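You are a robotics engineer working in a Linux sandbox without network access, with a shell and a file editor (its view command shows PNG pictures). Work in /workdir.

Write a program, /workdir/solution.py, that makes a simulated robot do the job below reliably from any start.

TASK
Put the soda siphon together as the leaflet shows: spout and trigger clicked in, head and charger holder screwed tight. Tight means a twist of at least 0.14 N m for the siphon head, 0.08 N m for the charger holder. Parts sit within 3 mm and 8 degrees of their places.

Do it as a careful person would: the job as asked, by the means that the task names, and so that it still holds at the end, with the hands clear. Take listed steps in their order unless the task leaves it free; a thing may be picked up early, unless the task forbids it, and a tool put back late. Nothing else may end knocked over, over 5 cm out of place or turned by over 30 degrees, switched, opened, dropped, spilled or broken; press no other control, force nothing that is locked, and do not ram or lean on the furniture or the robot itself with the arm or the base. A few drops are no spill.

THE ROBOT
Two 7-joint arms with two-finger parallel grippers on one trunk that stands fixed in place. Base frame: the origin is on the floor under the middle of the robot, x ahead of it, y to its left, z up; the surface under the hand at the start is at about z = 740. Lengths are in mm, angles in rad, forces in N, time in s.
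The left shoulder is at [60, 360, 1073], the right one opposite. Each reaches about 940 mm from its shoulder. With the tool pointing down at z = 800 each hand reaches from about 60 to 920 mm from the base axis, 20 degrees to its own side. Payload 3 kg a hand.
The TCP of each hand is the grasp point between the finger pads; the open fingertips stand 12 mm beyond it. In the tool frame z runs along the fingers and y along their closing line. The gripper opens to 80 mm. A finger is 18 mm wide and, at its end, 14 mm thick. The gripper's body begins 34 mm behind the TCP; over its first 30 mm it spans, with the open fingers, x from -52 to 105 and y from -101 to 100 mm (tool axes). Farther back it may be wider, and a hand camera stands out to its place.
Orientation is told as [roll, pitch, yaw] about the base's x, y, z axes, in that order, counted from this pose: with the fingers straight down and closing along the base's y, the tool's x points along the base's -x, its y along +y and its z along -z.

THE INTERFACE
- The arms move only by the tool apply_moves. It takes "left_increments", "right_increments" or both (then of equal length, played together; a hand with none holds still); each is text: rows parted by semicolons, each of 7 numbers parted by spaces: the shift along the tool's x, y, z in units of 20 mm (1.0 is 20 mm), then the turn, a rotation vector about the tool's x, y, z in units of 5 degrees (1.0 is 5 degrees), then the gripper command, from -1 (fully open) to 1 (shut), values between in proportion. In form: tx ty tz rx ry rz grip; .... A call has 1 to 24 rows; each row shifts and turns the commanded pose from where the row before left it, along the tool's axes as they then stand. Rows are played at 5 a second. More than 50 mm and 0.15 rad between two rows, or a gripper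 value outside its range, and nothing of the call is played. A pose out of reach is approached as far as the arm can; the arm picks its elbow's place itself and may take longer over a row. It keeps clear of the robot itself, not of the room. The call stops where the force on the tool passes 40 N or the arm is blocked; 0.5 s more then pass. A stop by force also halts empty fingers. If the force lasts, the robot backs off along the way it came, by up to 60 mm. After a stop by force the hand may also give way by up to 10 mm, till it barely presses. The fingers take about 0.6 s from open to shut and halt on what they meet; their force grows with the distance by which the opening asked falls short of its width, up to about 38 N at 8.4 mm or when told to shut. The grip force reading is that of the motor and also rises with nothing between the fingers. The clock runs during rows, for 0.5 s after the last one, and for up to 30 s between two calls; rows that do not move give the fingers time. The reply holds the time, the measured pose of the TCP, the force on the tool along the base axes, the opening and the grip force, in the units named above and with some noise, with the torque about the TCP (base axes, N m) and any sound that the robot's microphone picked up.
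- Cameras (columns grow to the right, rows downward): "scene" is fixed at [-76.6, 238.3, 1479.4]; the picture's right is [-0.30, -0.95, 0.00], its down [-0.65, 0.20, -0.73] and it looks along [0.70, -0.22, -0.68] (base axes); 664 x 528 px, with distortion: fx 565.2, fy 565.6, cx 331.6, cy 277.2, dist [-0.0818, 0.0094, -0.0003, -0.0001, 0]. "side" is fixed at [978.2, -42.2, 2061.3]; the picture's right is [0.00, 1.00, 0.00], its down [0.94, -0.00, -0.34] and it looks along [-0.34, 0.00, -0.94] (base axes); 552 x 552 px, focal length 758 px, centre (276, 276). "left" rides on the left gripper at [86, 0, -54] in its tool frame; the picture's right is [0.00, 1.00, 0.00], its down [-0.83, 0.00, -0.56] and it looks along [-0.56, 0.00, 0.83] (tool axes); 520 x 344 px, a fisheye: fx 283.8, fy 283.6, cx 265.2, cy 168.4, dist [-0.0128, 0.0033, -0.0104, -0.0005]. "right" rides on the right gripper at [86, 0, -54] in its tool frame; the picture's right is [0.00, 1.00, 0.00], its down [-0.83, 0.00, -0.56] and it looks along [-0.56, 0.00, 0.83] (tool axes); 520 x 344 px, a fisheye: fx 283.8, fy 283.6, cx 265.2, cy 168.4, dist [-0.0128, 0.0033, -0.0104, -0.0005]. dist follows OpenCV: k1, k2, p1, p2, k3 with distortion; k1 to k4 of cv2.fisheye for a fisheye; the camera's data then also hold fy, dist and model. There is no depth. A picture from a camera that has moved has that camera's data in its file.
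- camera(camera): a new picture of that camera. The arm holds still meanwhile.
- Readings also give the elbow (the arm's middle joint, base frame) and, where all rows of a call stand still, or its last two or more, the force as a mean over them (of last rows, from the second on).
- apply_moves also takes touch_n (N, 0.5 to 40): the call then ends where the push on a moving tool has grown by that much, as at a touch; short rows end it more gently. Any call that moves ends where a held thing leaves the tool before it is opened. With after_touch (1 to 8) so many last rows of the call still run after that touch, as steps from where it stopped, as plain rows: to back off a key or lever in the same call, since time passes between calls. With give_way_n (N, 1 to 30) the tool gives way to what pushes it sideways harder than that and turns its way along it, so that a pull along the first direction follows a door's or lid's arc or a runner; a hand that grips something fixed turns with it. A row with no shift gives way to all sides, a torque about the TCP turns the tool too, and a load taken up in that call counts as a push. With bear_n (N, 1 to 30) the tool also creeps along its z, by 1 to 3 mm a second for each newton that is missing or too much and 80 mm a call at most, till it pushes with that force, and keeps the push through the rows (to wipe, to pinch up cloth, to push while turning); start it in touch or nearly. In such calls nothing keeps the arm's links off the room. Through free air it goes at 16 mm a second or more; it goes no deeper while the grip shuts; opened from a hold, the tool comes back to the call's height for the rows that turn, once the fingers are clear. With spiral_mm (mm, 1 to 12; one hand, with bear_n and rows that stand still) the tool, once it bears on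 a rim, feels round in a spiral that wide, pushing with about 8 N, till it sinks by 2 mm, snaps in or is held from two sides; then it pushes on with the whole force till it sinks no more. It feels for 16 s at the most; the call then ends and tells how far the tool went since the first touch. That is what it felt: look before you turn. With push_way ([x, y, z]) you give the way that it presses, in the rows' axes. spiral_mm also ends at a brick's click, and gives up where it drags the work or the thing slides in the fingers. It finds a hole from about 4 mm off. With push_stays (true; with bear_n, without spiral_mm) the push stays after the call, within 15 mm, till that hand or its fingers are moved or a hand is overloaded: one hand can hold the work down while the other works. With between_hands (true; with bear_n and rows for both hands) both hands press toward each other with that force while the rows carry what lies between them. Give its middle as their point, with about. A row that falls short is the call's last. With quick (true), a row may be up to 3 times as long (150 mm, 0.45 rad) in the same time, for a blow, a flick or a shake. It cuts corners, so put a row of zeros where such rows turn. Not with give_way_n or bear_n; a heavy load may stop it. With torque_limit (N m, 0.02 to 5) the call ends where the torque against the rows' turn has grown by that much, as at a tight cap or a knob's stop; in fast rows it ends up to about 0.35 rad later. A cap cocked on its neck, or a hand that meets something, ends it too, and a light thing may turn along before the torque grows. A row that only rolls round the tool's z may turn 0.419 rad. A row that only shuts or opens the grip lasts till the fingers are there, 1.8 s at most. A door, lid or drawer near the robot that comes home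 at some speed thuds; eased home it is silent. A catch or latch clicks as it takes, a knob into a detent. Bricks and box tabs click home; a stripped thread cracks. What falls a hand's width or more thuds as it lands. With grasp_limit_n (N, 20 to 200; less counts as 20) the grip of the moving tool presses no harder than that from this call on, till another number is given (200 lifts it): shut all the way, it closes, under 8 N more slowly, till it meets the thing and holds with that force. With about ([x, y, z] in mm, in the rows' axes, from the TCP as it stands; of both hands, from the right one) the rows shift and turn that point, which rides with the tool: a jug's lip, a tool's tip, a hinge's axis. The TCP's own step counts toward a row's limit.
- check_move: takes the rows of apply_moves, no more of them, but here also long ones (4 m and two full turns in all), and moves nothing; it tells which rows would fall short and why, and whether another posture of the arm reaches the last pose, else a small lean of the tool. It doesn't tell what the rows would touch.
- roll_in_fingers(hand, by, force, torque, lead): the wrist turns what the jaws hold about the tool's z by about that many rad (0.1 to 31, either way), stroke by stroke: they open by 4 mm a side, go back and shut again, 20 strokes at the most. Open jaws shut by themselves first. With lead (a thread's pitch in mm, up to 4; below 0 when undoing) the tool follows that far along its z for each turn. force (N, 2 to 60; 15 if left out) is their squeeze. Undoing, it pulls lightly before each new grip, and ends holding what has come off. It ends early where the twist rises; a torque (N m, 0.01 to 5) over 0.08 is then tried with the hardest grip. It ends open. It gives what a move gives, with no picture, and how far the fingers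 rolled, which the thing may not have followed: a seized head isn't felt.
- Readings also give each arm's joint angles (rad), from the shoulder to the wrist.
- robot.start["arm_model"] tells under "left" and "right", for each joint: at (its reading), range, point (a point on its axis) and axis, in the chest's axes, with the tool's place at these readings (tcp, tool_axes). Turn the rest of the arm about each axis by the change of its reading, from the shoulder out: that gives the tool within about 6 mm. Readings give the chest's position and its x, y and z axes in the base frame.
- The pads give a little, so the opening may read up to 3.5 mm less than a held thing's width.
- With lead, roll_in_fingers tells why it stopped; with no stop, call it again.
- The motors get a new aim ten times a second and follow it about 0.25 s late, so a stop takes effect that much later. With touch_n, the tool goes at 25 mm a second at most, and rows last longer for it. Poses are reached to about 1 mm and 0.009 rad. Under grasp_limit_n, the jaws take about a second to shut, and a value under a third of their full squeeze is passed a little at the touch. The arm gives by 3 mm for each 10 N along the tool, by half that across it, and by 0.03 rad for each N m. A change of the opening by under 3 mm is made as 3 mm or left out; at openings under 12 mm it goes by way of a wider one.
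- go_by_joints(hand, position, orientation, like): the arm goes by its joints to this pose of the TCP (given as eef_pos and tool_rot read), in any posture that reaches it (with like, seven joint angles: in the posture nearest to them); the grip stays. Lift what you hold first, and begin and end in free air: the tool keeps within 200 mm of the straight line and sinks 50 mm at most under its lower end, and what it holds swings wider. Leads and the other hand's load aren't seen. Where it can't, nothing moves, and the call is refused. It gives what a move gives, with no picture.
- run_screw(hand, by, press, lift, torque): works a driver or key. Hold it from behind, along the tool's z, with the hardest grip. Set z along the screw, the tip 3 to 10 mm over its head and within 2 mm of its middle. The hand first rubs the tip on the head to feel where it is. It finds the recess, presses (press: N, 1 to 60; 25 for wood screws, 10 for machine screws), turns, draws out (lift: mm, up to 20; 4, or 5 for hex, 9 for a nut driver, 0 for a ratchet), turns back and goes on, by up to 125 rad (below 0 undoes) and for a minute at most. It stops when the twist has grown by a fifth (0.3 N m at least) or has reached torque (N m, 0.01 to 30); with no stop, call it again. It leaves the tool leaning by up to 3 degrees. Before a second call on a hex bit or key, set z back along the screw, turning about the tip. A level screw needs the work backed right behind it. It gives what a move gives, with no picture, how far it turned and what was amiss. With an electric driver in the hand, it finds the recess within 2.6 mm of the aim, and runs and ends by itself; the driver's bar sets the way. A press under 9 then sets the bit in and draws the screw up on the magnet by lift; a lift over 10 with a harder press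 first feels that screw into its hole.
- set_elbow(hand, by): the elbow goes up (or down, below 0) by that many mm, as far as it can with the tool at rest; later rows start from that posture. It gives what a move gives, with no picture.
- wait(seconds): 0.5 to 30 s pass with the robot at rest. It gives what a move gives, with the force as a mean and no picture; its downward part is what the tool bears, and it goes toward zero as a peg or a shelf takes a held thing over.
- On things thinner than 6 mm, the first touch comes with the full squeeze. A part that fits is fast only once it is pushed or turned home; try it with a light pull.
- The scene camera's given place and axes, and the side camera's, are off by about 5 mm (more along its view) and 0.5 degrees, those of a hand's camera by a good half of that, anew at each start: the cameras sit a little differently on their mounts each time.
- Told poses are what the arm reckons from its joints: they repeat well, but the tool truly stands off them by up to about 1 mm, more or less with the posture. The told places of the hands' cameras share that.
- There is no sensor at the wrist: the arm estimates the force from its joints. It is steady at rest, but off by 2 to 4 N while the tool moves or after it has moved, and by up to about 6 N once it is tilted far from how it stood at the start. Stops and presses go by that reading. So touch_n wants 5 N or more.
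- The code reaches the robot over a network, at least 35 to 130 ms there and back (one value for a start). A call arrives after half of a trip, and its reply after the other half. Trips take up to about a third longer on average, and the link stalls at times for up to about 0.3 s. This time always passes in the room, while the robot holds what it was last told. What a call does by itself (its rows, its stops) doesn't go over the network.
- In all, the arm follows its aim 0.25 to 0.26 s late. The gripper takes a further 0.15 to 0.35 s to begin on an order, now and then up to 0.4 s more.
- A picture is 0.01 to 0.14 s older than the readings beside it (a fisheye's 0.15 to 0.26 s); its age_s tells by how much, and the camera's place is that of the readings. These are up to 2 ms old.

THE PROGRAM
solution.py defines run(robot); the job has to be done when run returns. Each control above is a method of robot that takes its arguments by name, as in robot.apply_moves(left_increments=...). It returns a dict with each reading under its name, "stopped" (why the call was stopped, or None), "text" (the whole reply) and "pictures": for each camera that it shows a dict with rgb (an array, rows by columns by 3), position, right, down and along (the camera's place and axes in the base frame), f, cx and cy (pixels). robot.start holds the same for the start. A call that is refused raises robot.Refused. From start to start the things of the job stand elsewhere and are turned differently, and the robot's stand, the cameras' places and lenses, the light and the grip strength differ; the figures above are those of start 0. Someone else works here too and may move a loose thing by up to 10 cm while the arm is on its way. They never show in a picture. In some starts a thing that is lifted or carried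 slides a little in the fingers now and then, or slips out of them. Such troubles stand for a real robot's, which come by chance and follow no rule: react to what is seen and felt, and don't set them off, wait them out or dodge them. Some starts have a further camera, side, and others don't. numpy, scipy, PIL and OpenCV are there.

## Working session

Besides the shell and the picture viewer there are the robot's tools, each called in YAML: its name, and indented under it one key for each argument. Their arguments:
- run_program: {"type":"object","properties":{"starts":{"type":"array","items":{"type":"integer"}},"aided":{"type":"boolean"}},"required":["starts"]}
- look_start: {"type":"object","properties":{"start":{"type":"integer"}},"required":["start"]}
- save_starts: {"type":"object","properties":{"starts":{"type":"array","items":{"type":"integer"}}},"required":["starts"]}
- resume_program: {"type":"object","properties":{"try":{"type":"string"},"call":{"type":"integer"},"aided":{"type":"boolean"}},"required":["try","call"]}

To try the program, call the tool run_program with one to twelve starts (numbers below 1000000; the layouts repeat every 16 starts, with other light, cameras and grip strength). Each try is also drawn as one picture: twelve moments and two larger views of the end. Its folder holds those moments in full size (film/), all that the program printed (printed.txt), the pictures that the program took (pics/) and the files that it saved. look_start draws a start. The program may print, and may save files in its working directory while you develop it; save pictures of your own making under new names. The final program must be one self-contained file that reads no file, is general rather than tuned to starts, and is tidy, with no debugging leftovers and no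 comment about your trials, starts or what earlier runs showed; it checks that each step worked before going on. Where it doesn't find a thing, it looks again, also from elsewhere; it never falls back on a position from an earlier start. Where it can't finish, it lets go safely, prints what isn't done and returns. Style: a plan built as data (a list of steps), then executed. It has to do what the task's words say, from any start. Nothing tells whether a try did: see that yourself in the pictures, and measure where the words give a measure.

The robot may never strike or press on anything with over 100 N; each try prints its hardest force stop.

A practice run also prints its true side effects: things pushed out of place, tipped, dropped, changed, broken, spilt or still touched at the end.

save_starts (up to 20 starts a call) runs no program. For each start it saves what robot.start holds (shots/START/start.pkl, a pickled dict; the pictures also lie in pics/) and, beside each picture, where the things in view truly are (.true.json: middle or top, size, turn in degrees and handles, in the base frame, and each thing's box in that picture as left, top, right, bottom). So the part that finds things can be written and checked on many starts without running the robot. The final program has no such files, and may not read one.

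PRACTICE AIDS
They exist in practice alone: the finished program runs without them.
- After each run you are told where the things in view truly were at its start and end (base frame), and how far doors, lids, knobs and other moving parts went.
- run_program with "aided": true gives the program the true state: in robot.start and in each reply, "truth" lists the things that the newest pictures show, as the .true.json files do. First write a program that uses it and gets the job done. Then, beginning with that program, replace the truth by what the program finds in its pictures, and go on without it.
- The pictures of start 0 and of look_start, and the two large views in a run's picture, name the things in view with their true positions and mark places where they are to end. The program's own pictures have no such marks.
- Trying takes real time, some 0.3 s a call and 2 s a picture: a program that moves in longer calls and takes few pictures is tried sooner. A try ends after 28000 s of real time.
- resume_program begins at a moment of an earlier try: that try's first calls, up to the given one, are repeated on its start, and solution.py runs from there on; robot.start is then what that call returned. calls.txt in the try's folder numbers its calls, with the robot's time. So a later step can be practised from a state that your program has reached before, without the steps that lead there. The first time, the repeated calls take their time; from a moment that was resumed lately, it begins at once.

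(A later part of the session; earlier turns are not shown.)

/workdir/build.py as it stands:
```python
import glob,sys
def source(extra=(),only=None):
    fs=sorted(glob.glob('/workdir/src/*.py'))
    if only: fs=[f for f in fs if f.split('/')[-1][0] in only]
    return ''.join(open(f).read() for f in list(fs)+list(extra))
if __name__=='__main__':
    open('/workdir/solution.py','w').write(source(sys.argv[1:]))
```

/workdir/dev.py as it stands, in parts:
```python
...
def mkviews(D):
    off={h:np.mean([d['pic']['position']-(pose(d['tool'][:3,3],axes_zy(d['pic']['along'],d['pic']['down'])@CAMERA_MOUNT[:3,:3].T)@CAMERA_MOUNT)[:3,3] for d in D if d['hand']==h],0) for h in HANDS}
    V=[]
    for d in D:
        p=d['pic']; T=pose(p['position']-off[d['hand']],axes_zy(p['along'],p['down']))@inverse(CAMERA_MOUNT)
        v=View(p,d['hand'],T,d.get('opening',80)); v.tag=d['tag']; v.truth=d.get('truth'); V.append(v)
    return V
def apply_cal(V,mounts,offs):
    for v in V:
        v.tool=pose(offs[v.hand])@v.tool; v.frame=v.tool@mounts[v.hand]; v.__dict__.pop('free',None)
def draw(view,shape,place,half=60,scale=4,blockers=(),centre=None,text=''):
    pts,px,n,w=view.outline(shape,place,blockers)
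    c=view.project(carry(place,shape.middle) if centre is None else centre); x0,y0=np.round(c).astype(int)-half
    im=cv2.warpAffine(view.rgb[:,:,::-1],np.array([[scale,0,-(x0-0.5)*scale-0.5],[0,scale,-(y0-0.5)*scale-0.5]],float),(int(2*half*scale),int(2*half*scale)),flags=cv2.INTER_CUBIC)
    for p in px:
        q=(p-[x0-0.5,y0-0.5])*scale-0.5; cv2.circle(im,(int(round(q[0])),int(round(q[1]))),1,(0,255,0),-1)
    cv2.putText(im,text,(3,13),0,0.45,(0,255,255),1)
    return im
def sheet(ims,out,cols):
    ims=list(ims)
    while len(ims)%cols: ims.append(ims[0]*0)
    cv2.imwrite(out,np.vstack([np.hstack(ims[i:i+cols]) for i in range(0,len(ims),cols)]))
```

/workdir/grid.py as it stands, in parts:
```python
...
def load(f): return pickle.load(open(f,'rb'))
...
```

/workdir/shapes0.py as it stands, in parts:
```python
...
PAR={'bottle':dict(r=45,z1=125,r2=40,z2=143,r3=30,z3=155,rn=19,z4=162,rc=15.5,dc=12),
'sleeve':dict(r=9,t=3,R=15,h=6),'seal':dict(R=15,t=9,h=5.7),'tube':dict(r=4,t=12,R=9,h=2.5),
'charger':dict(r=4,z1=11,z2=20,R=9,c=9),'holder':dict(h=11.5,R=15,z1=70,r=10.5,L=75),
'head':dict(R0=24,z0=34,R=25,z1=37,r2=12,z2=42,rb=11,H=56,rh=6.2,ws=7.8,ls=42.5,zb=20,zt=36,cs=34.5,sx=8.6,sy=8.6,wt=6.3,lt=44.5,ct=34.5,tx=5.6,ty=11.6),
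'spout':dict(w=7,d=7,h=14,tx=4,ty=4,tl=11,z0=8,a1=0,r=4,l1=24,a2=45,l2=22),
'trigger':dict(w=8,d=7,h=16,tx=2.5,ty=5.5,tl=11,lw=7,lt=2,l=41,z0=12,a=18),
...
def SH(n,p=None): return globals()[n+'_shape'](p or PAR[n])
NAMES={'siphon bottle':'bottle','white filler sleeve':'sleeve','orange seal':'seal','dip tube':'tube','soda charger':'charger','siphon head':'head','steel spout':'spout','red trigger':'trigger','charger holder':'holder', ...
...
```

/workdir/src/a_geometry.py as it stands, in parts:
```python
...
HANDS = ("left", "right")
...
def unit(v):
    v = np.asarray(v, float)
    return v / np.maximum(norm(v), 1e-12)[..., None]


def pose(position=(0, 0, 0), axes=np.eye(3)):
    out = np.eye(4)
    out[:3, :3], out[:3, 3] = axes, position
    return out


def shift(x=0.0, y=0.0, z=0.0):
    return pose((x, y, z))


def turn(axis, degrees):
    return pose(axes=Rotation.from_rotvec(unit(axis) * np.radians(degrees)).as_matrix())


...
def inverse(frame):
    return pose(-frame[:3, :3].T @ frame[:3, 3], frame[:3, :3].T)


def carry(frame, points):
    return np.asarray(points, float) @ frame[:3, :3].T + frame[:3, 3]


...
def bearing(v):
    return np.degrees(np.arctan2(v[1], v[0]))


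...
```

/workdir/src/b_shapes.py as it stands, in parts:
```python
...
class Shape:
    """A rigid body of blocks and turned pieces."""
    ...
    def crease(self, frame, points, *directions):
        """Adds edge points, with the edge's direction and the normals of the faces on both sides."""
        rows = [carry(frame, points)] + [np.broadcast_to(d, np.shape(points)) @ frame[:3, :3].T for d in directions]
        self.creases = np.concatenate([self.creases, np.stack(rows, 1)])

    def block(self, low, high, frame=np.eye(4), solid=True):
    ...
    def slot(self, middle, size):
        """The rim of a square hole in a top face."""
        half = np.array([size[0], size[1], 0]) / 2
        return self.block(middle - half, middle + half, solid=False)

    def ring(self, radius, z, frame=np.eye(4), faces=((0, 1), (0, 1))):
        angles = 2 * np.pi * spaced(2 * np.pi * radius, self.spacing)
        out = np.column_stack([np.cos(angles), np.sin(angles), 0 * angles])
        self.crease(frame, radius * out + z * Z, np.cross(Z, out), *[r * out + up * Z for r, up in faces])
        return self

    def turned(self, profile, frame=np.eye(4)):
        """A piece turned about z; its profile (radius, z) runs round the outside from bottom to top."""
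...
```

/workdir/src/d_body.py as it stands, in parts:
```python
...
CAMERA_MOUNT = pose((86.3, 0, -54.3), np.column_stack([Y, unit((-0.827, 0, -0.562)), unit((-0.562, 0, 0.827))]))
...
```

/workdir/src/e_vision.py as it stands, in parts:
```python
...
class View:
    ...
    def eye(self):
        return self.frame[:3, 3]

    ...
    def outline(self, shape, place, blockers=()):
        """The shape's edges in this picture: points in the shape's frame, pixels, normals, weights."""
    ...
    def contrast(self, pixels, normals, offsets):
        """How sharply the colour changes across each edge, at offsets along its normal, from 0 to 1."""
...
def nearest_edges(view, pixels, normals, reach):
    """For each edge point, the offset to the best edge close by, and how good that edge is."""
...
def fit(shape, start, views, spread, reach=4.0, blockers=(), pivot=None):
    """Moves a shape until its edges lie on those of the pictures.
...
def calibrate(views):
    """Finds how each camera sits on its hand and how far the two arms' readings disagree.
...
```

```bash
cd /workdir; cat > dims.py <<'EOF'
from dev import *
exec(open('/workdir/shapes0.py').read())
import os
if os.path.exists('/workdir/par.pkl'): PAR.update(pickle.load(open('/workdir/par.pkl','rb')))
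def loadrun(f):
    V=mkviews(pickle.load(open(f,'rb')))
    c=f[:-4]+'_cal.pkl'
    if not os.path.exists(c): pickle.dump(calibrate([v for v in V if v.tag in('cal','survey')]),open(c,'wb'))
    m,o,P=pickle.load(open(c,'rb')); apply_cal(V,m,o); return V
def first_pose(n,t,vs):
    S=SH(n); c=np.array(t['centre'],float); z0=t['foot_top_z'][0]
    if n in('spout','trigger','holder'):
        cands=[pose(c)@turn(Z,a)@turn(Y,f)@pose(-S.middle) for a in range(0,360,15) for f in ((90,-90) if n!='holder' else (90,))]
        def sc(P):
            r=0
            for v in vs[:2]:
                _,px,nn,w=v.outline(S,P); o,m=nearest_edges(v,px,nn,4); r+=np.sum(w*m*np.exp(-0.5*(o/4)**2))/w.sum()
            return r
        cands=sorted(cands,key=sc)[::-1][:8]; sp=(5,5,3,4,4,10)
    elif n in('head','block'): cands=[pose([c[0],c[1],z0])@turn(Z,t['yaw']+a) for a in (0,180)]; sp=(3,3,2,0,0,3)
    else: cands=[pose([c[0],c[1],z0])]; sp=(3,3,2,0,0,0) if n!='tube' else (3,3,2,2,2,0)
    F=[fit(S,fit(S,P,vs,sp,8).place,vs,sp,3) for P in cands]
    return max(F,key=lambda f:f.score),sp
R={}
for s in (4,11):
    V=loadrun(f'/workdir/runs/007_start{s}/data.pkl')
    for t in V[-1].truth:
        n=NAMES.get(t['name'])
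        vs=[v for v in V if v.tag==n]
        if n and vs: R[s,n]=(t,vs)
if __name__=='__main__':
    ims={}; PO={}
    for (s,n),(t,vs) in R.items():
        f,sp=first_pose(n,t,vs); S=SH(n); PO[s,n]=(f.place,sp)
        print(s,n,len(vs),round(f.score,2),f.place[:3,3]-[t['centre'][0],t['centre'][1],t['foot_top_z'][0]],f.place[:3,2],round(bearing(f.place[:3,0]),1),t['yaw'])
        half={'bottle':150,'block':150,'tube':110,'head':100,'holder':100,'seal':50}.get(n,80)
        if s==int(sys.argv[2]): ims[n]=[draw(v,S,f.place,half,200/half,text=n,centre=carry(f.place,(0,0,150)) if n in('bottle','tube') else None) for v in vs]
    pickle.dump(PO,open('po.pkl','wb'))
    sheet([im for n in sys.argv[3:] for im in (ims[n]+[ims[n][0]*0]*5)[:5]],sys.argv[1],5)
EOF
python3 dims.py v/d1.png 11 spout trigger head bottle
```

```text
4 bottle 5 0.52 [-0.01  0.76 -0.95] [0. 0. 1.] 0.0 -35.0
4 sleeve 5 0.58 [0.3  0.83 0.62] [0. 0. 1.] 0.0 86.0
4 seal 5 0.72 [-0.1  -0.01  0.53] [0. 0. 1.] 0.0 80.0
4 tube 5 0.49 [ 1.17 -0.44 -0.83] [-0.    0.01  1.  ] 0.0 178.0
4 charger 5 0.75 [-0.19 -0.    0.67] [0. 0. 1.] 0.0 34.0
4 head 5 0.4 [0.11 2.52 0.3 ] [0. 0. 1.] 0.1 180.0
4 spout 5 0.41 [ -2.44 -17.89  10.99] [ 1.   -0.09 -0.01] -100.9 84.0
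4 trigger 5 0.4 [18.45 -7.35  9.87] [-0.68 -0.73 -0.01] -51.7 61.0
4 holder 5 0.64 [-34.05 -13.81  15.6 ] [ 0.93  0.38 -0.01] 177.8 22.0
4 block 5 0.45 [-0.11  0.24 -0.01] [0. 0. 1.] 177.6 178.0
11 bottle 5 0.59 [ 0.64 -0.04 -0.64] [0. 0. 1.] 0.0 17.0
11 sleeve 5 0.51 [0.33 0.08 1.08] [0. 0. 1.] 0.0 -93.0
11 seal 5 0.63 [-0.69 -0.69 -0.04] [0. 0. 1.] 0.0 53.0
11 tube 5 0.41 [ 1.37 -1.07 -0.33] [-0.01  0.    1.  ] 0.0 180.0
11 charger 5 0.59 [ 0.03 -0.33  1.32] [0. 0. 1.] 0.0 3.0
11 head 5 0.42 [-1.6  -0.28  0.3 ] [0. 0. 1.] 109.9 -70.0
11 spout 5 0.43 [-19.38  -2.09  10.76] [ 0.21 -0.98  0.06] -110.3 16.0
11 trigger 5 0.42 [-0.15 20.47 11.13] [ 0.94 -0.33  0.01] 95.1 176.0
11 holder 5 0.63 [-37.02  -5.32  14.62] [0.99 0.13 0.01] 11.4 7.0
11 block 5 0.36 [ 0.13 -0.37 -0.02] [0. 0. 1.] 180.0 180.0
```

View /workdir/v/d1.png

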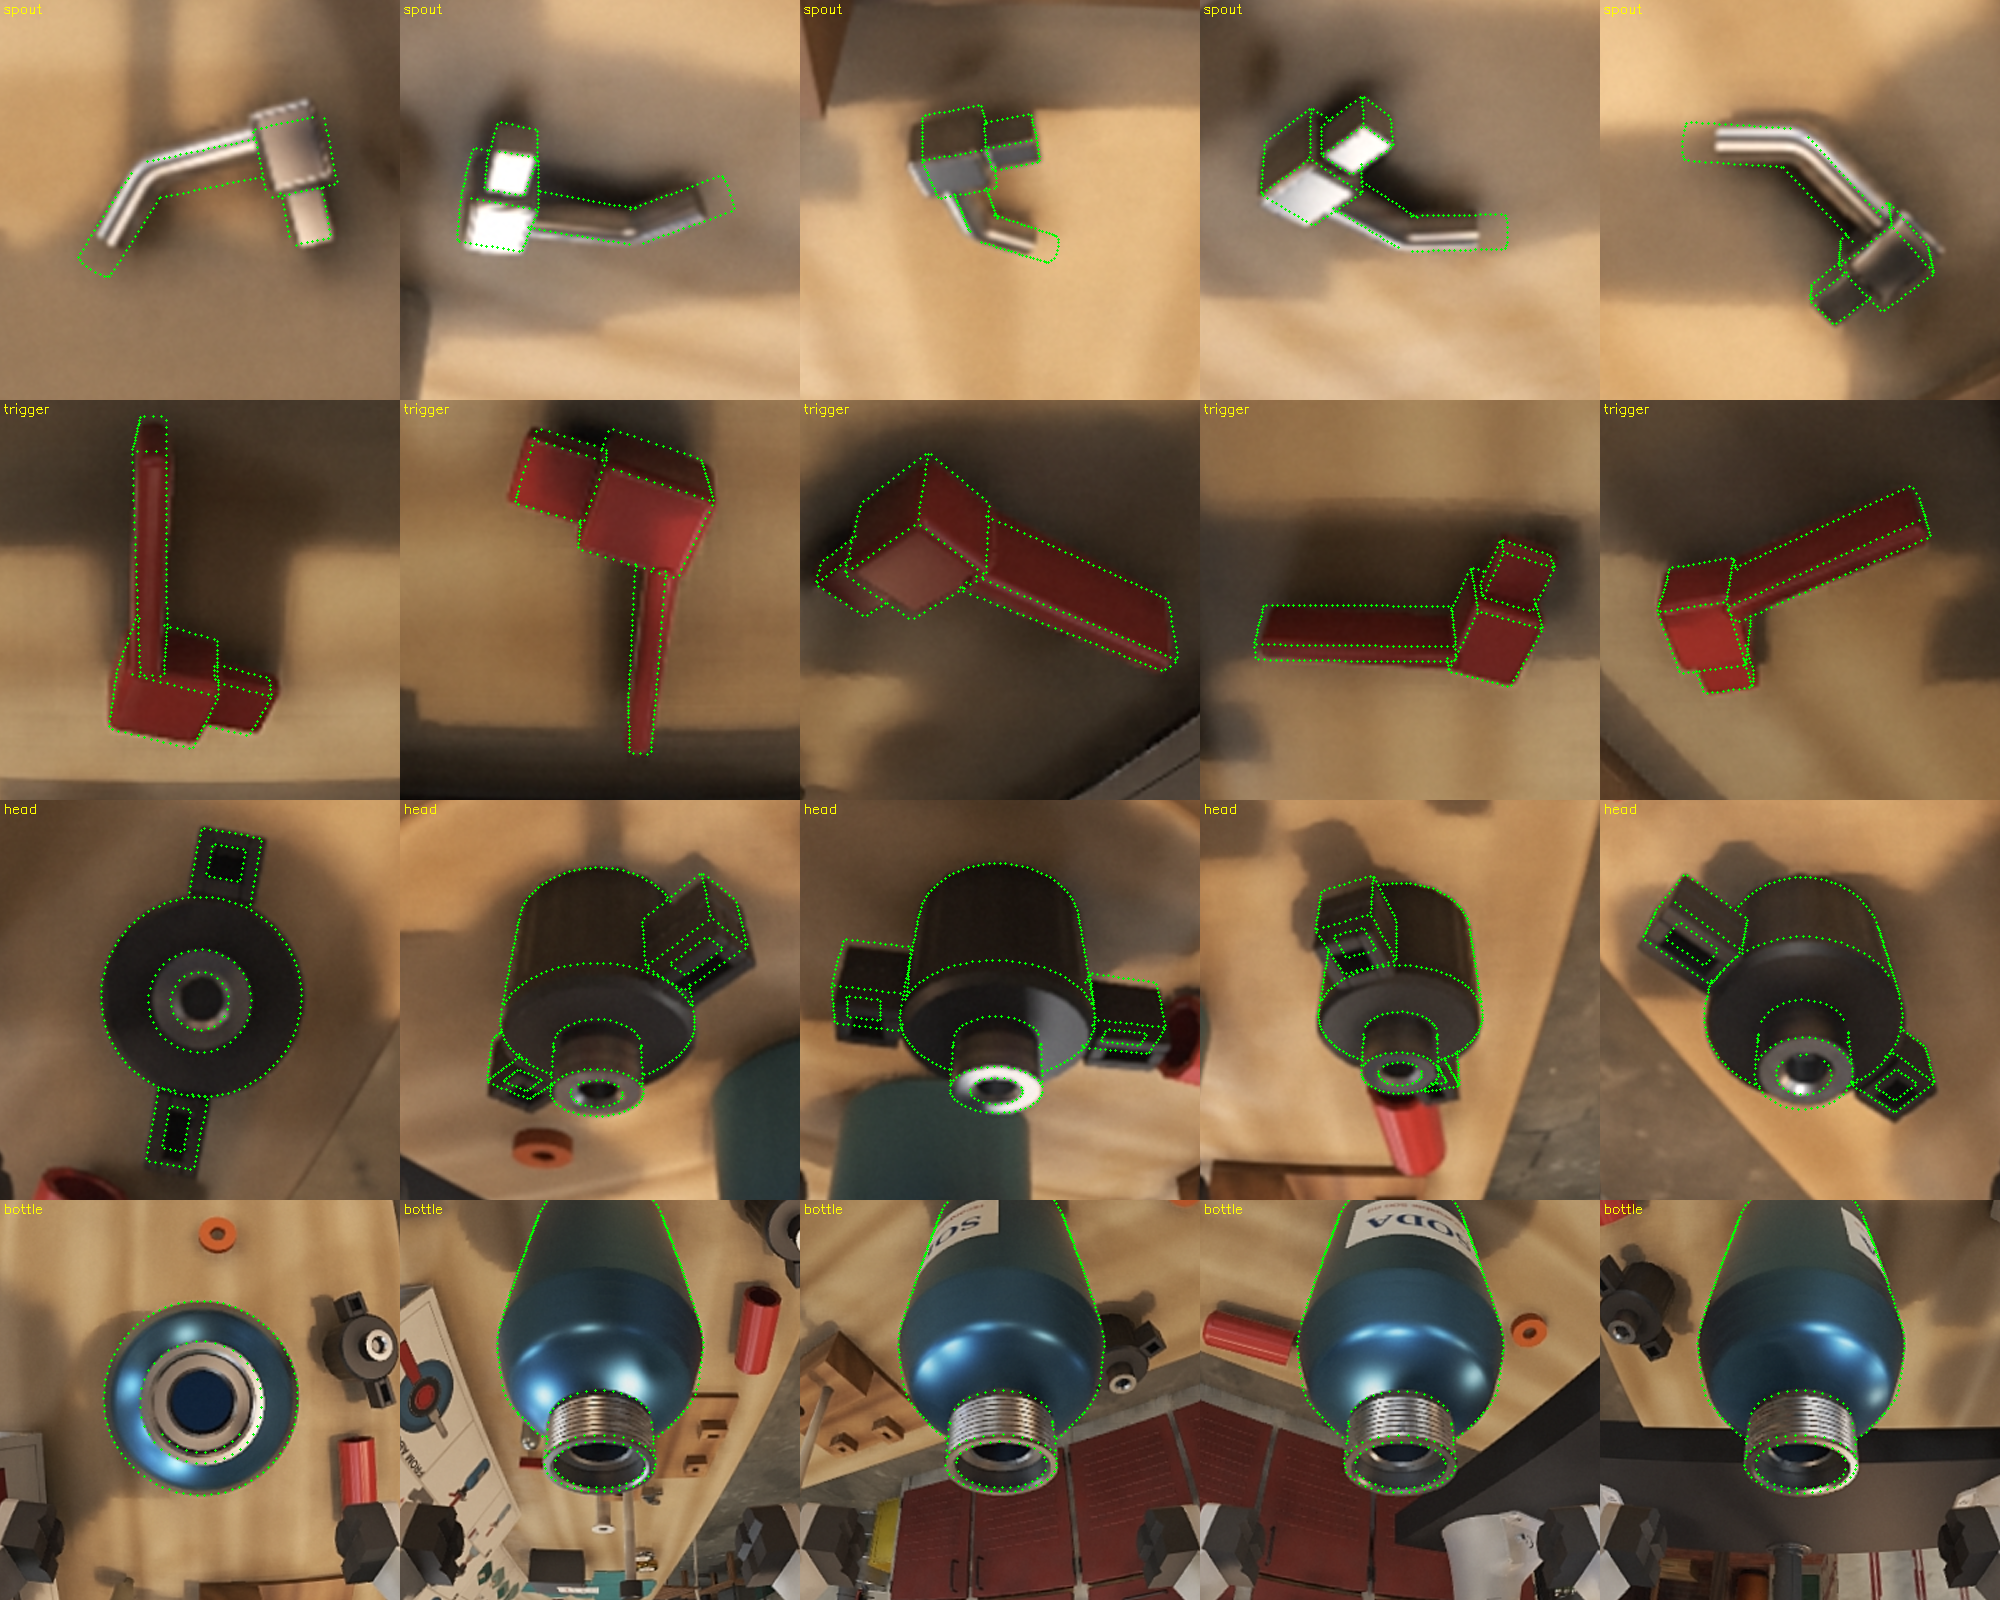

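```bash
cd /workdir; cat > dims2.py <<'EOF'
from dims import *
PO=pickle.load(open('po.pkl','rb'))
def obj(n,p):
    S=SH(n,p); a=b=0
    for s in (4,11):
        if (s,n) not in R: continue
        for v in R[s,n][1]:
            _,px,nn,w=v.outline(S,PO[s,n][0]); c=v.contrast(px,nn,np.array([-0.4,0,0.4])).mean(1)
            a+=np.sum(w*c/(c+0.15)); b+=w.sum()
    return a/b
INIT={'spout':dict(h=16,z0=11,r=3.5,l2=16,l1=24),'head':dict(zt=40,zb=24,z0=37,z1=40,z2=43),'trigger':dict(lt=2.2,l=40)}
FIX={'seal':['t'],'holder':['L'],'head':['H'],'bottle':['dc']}
for n in sys.argv[1:]:
    p=dict(PAR[n])
    if not os.path.exists('par.pkl') or n not in pickle.load(open('par.pkl','rb')): p.update(INIT.get(n,{}))
    for it,steps in enumerate(([2,1],[1,0.5],[0.6,0.3],[0.3,0.15],[0.2,0.1],[0.1])):
        for s in (4,11):
            PO[s,n]=(fit(SH(n,p),PO[s,n][0],R[s,n][1],PO[s,n][1],3 if it<2 else 1.5).place,PO[s,n][1])
        best=obj(n,p)
        for k in p:
            if k in FIX.get(n,[]): continue
            mul=3 if (k in('a','a1','a2') or n=='block') else 1
            for d in [x*y*mul for x in steps for y in (1,-1)]:
                q=dict(p); q[k]+=d
                try: o=obj(n,q)
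                except Exception: continue
                if o>best: best,p=o,q
    print(n,round(best,3),{k:round(float(v),1) for k,v in p.items()})
    for s in (4,11):
        t=R[s,n][0]; P=PO[s,n][0]; print('   ',P[:3,3]-[t['centre'][0],t['centre'][1],t['foot_top_z'][0]],P[:3,0],P[:3,2])
    old=pickle.load(open('par.pkl','rb')) if os.path.exists('par.pkl') else {}
    old[n]=p; pickle.dump(old,open('par.pkl','wb'))
pickle.dump(PO,open('po.pkl','wb'))
EOF
time python3 dims2.py spout trigger head bottle sleeve seal tube charger holder block; python3 dims.py v/d2.png 4 spout head block tube > /dev/null
```

```text
spout 0.434 {'w': 6.4, 'd': 6.4, 'h': 16.6, 'tx': 3.9, 'ty': 3.5, 'tl': 11.6, 'z0': 10.8, 'a1': 0.4, 'r': 3.5, 'l1': 24.8, 'a2': 46.7, 'l2': 16.0}
    [ -4.38 -17.76  11.45] [-0.02 -0.07 -1.  ] [ 0.99 -0.12 -0.01]
    [-19.74  -1.97  11.22] [-0.08 -0.05 -1.  ] [ 0.27 -0.96  0.03]
trigger 0.387 {'w': 6.2, 'd': 7.3, 'h': 16.9, 'tx': 2.4, 'ty': 5.7, 'tl': 12.2, 'lw': 6.9, 'lt': 2.3, 'l': 39.1, 'z0': 13.3, 'a': 14.5}
    [18.09 -7.94 10.71] [0.05 0.07 1.  ] [-0.67 -0.74  0.09]
    [-0.29 20.35 10.76] [-0.07  0.01  1.  ] [ 0.95 -0.31  0.07]
head 0.475 {'R0': 24.4, 'z0': 39.9, 'R': 25.0, 'z1': 40.0, 'r2': 12.0, 'z2': 42.3, 'rb': 10.6, 'H': 56.0, 'rh': 6.4, 'ws': 8.2, 'ls': 41.1, 'zb': 22.4, 'zt': 41.8, 'cs': 35.7, 'sx': 8.9, 'sy': 10.4, 'wt': 6.7, 'lt': 45.1, 'ct': 35.0, 'tx': 5.6, 'ty': 12.8}
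    [0.09 2.55 0.49] [ 1.   -0.01  0.  ] [0. 0. 1.]
    [-1.42 -0.82 -0.01] [-0.34  0.94  0.  ] [0. 0. 1.]
bottle 0.491 {'r': 44.6, 'z1': 125.4, 'r2': 38.0, 'z2': 144.0, 'r3': 29.1, 'z3': 154.8, 'rn': 19.6, 'z4': 164.2, 'rc': 15.7, 'dc': 12.0}
    [ 0.02  0.6  -0.13] [1. 0. 0.] [0. 0. 1.]
    [ 0.57 -0.13  0.09] [1. 0. 0.] [0. 0. 1.]
sleeve 0.436 {'r': 9.8, 't': 3.1, 'R': 15.0, 'h': 6.3}
    [0.35 0.76 0.64] [1. 0. 0.] [0. 0. 1.]
    [0.28 0.19 1.09] [1. 0. 0.] [0. 0. 1.]
seal 0.463 {'R': 14.9, 't': 9.0, 'h': 5.8}
    [-0.1   0.02  0.54] [1. 0. 0.] [0. 0. 1.]
    [-0.68 -0.68 -0.01] [1. 0. 0.] [0. 0. 1.]
tube 0.405 {'r': 4.5, 't': 13.2, 'R': 8.8, 'h': -1.8}
    [ 0.5   0.15 -0.18] [ 1. -0.  0.] [-0.  0.  1.]
    [ 0.43 -0.63 -0.22] [1. 0. 0.] [-0.  0.  1.]
charger 0.484 {'r': 4.2, 'z1': 9.7, 'z2': 19.6, 'R': 8.8, 'c': 8.1}
    [-0.19 -0.01  0.68] [1. 0. 0.] [0. 0. 1.]
    [ 0.02 -0.38  1.41] [1. 0. 0.] [0. 0. 1.]
holder 0.454 {'h': 11.3, 'R': 14.8, 'z1': 70.3, 'r': 11.3, 'L': 75.0}
    [-34.2  -13.86  15.47] [-0.01  0.   -1.  ] [ 0.93  0.37 -0.  ]
    [-37.16  -5.21  14.85] [ 0.    0.01 -1.  ] [0.99 0.13 0.01]
block 0.378 {'y0': 20.5, 'x1': 55.0, 'r1': 5.0, 'x2': 0.0, 'r2': 10.6, 'x3': -55.0, 'r3': 9.2, 'yh': 45.0, 'xa': -35.8, 'wa': -2.5, 'da': -0.1, 'xb': 34.2, 'wb': -2.0, 'db': 9.3, 'ys': -48.0, 'zs': 21.8}
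    [-0.02  0.44  0.21] [-1.    0.04  0.  ] [0. 0. 1.]
    [ 0.09 -0.25  0.1 ] [-1.  0.  0.] [0. 0. 1.]
real	0m53.101s
user	0m52.654s
sys	0m0.620s
```

View /workdir/v/d2.png

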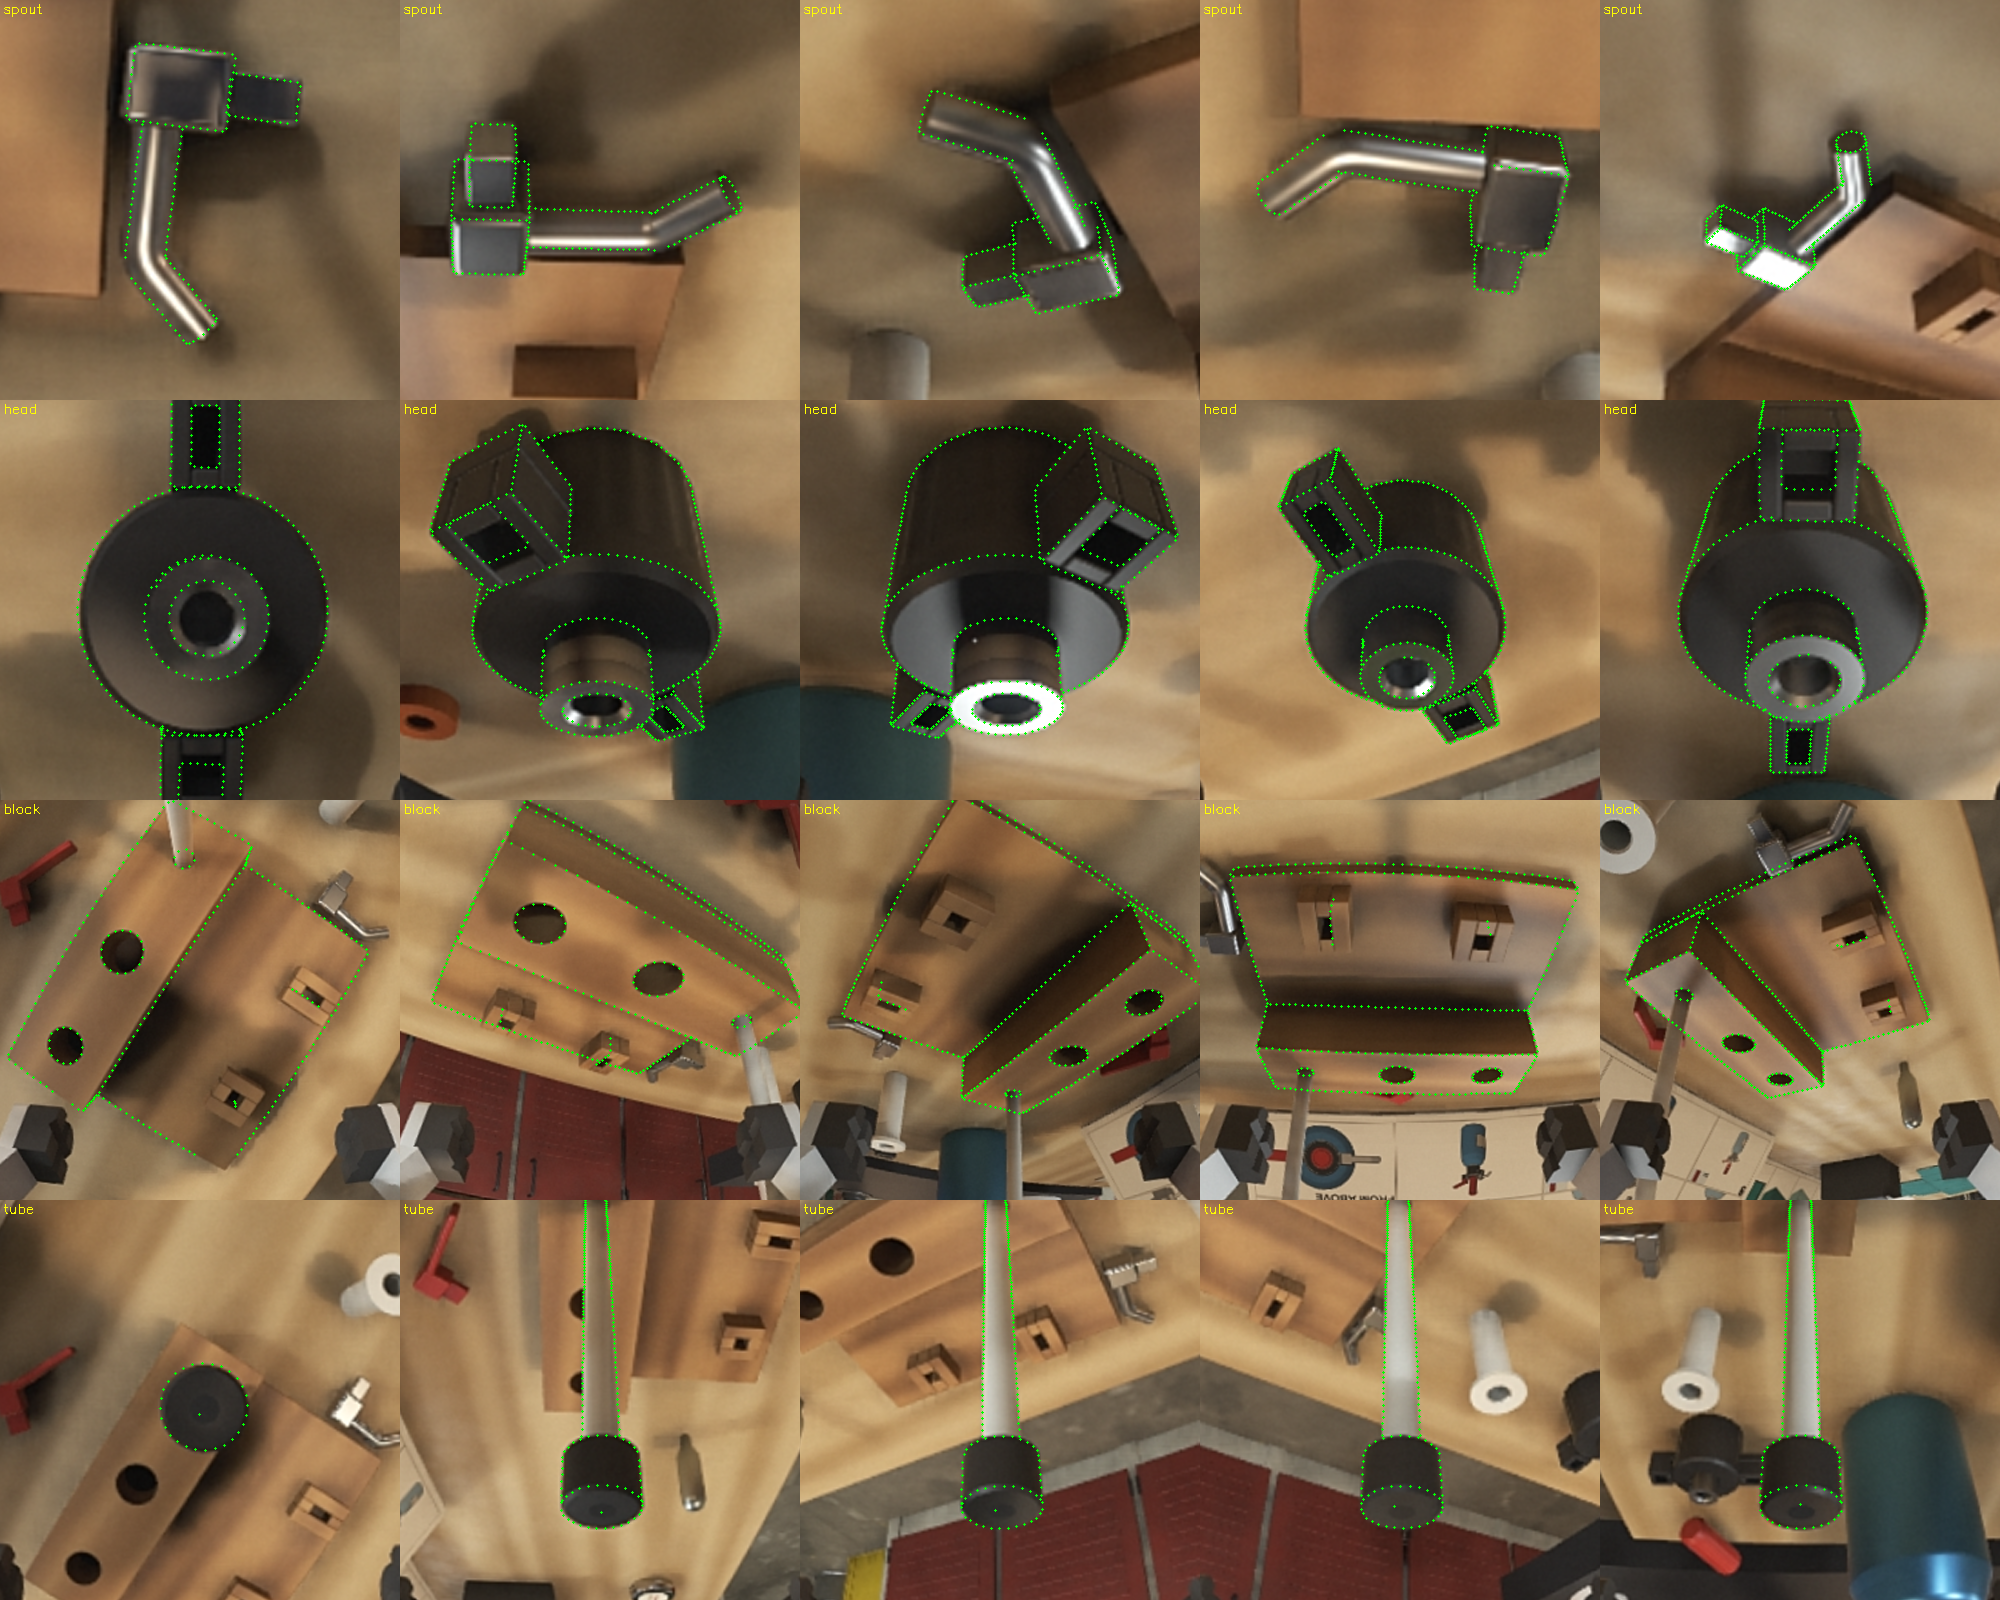

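```bash
cd /workdir
cat > src/b_things.py <<'EOF'


# ---------------------------------------------------------------- the things of the job
# Each shape has z up as it sits in the finished siphon; spout and trigger point along their y.

NECK_TOP = 180.0
WING_TOP = 42.0
BOSS_TOP = 56.0
TENON = 12.0
PLATE_TOP = 8.0
SOCKETS = {"spout": shift(0, 33, WING_TOP), "trigger": shift(0, -35, WING_TOP) @ turn(Z, 180)}
TUBE_HOLE = shift(55, 45, PLATE_TOP)
SPOUT_PIPE = shift(0, 7, 11) @ turn(X, -90)
SPOUT_END = SPOUT_PIPE @ shift(z=24.5) @ turn(X, -47)
LEVER = shift(0, 7, 13.3) @ turn(X, 15)
DOME = [(8.9 * np.cos(a), 56.3 + 8.7 * np.sin(a)) for a in np.radians([0, 18, 36, 54, 72])]

SHAPES = {
    "bottle": Shape(3).turned([(0, 0), (44.7, 0), (44.7, 125.4), (38, 144), (29.1, 154.8), (19.6, 164.2),
                               (19.6, NECK_TOP), (15.7, NECK_TOP), (15.7, 168)]),
    "block": (Shape(4).block((-80, -70, 0), (80, 70, PLATE_TOP)).block((-80, 20, PLATE_TOP), (80, 70, 40))
              .block((-46, -56, PLATE_TOP), (-24, -34, 22)).block((25, -58, PLATE_TOP), (45, -32, 22))
              .ring(10.5, 40, shift(0, 45)).ring(9.4, 40, shift(-55, 45))),
    "sleeve": Shape(1.5).turned([(0, 0), (9.9, 0), (9.9, 60), (15, 60), (15, 63), (6.3, 63), (6.3, 50)]),
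    "seal": Shape(1.5).turned([(0, 0), (14.9, 0), (14.9, 9), (5.8, 9), (5.8, 0)]),
    "tube": Shape(2).turned([(0, 0), (4.5, 0), (4.5, 168.5), (8.9, 168.5), (8.9, 182), (0, 182)]),
    "head": (Shape(1.5).turned([(0, 0), (24.4, 0), (24.9, 40), (10.7, 42.5), (10.7, BOSS_TOP), (6.4, BOSS_TOP),
                                (4.7, 54)])
             .block((-8.2, 24.5, 22.4), (8.2, 41.2, WING_TOP)).slot(SOCKETS["spout"][:3, 3], (8.7, 8.7))
             .block((-6.7, -45.2, 22.4), (6.7, -24.5, WING_TOP)).slot(SOCKETS["trigger"][:3, 3], (5.6, 12.7))),
    "spout": (Shape(1.2).block((-6.6, -6.6, 0), (6.6, 6.6, 16.6)).block((-3.8, -3.8, -11.8), (3.8, 3.8, 0))
              .turned([(3.5, 0), (3.5, 24.5)], SPOUT_PIPE).turned([(3.5, 0), (3.5, 16), (0, 16)], SPOUT_END)),
    "trigger": (Shape(1.2).block((-6.5, -7.3, 0), (6.5, 7.3, 16.9)).block((-2.4, -5.8, -TENON), (2.4, 5.8, 0))
                .block((-7.2, 0, -2.3), (7.2, 39.1, 2.3), LEVER)),
    "charger": Shape(1.5).turned([(0, 0), (4.2, 0), (4.2, 10.2), (8.9, 20.2)] + DOME + [(0, 65)]),
    "holder": Shape(2).turned([(11.3, 10), (11.3, 0), (14.8, 0), (14.8, 70.3), (11.3, 75), (0, 75)]),
}
EOF
cat > fing.py <<'EOF'
from dims import loadrun
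from dev import *
cams=[]
for f in sorted(glob.glob('runs/00[67]_*/data.pkl')):
    V=loadrun(f)
    for h in HANDS:
        vs=[v for v in V if v.hand==h]; v=vs[0]
        v.rgb=np.mean([u.rgb for u in vs],0); v.__dict__['free']=np.ones((344,520),np.float32)
        v.frame=inverse(v.tool)@v.frame; cams.append(v)
def shape(p):
    S=Shape(0.7); x,yb,yo,zt,zb,yi=p
    for s in (1,-1):
        for a,b in (((yb,zb+1),(yb,zt-1)),((yo,zb+2),(yo,zt-1)),((yi+1,zt),(yb-1,zt))):
            a,b=np.array([x,s*(40+a[0]),a[1]]),np.array([x,s*(40+b[0]),b[1]])
            S.crease(np.eye(4),np.linspace(a,b,14),unit(b-a),X,X)
    return S
p=np.array([9,9,12.5,9.5,-6,0.]); P=[np.eye(4)]*len(cams)
def obj(p):
    S=shape(p); r=0
    for v,T in zip(cams,P):
        _,px,nn,w=v.outline(S,T); c=v.contrast(px,nn,np.array([-0.4,0,0.4])).mean(1); r+=c.mean()
    return r
for it in range(6):
    for k in (1,2,3):
        for d in (1,-1,0.5,-0.5,0.25,-0.25,0.1,-0.1,0.05,-0.05):
            q=p.copy(); q[k]+=d
            if obj(q)>obj(p): p=q
    F=[fit(shape(p),np.eye(4),[v],(3,3,3,0,0,0),4) for v in cams]; P=[f.place for f in F]
    m=np.mean([T[:3,3] for T in P],0)
    print(p,m@CAMERA_MOUNT[:3,:3],np.std([T[:3,3]@CAMERA_MOUNT[:3,:3] for T in P],0))
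    if it<5:
        al=m@CAMERA_MOUNT[:3,2]; k=1-al/104; p[1:3]=(p[1:3]+40)*k-40
        p[3]+= (m@CAMERA_MOUNT[:3,1])*-1.0*1.1; P=[np.eye(4)]*len(cams) if it<0 else [fit(shape(p),np.eye(4),[v],(3,3,3,0,0,0),4).place for v in cams]
for f in F: print(f.place[:3,3]@CAMERA_MOUNT[:3,:3],round(f.score,2))
sheet([draw(v,shape(p),T,40,4,centre=np.array([0,47*s,0.])) for v,T in list(zip(cams,P))[8:10] for s in (-1,1)],'v/fing2.png',4)
EOF
python3 fing.py
```

```text
[ 9.    9.25 14.4   8.9  -6.    0.  ] [ 0.33 -0.    0.17] [0.11 0.17 0.32]
[ 9.    9.17 14.31  8.9  -6.    0.  ] [ 0.33 -0.05  0.01] [0.11 0.17 0.32]
[ 9.    9.17 14.31  8.96 -6.    0.  ] [ 0.33 -0.02 -0.04] [0.11 0.17 0.32]
[ 9.    9.18 14.33  8.98 -6.    0.  ] [ 0.33  0.   -0.02] [0.11 0.17 0.32]
[ 9.    9.2  14.34  8.98 -6.    0.  ] [0.33 0.01 0.  ] [0.11 0.17 0.32]
[ 9.    9.2  14.34  8.97 -6.    0.  ] [0.33 0.   0.01] [0.11 0.17 0.32]
[ 0.48 -0.03  0.3 ] 0.9
[ 0.21 -0.05 -0.07] 0.94
[0.5  0.13 0.08] 0.95
[0.33 0.21 0.18] 0.94
[ 0.39 -0.01 -0.54] 0.94
[0.29 0.26 0.08] 0.85
[ 0.14  0.02 -0.46] 0.93
[ 0.24 -0.02  0.44] 0.94
[ 0.48 -0.45  0.32] 0.9
[ 0.28  0.11 -0.51] 0.94
[ 0.23 -0.08  0.08] 0.93
[ 0.36 -0.06  0.19] 0.93[ WARN:0@14.731] global loadsave.cpp:1063 imwrite_ Unsupported depth image for selected encoder is fallbacked to CV_8U.
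```

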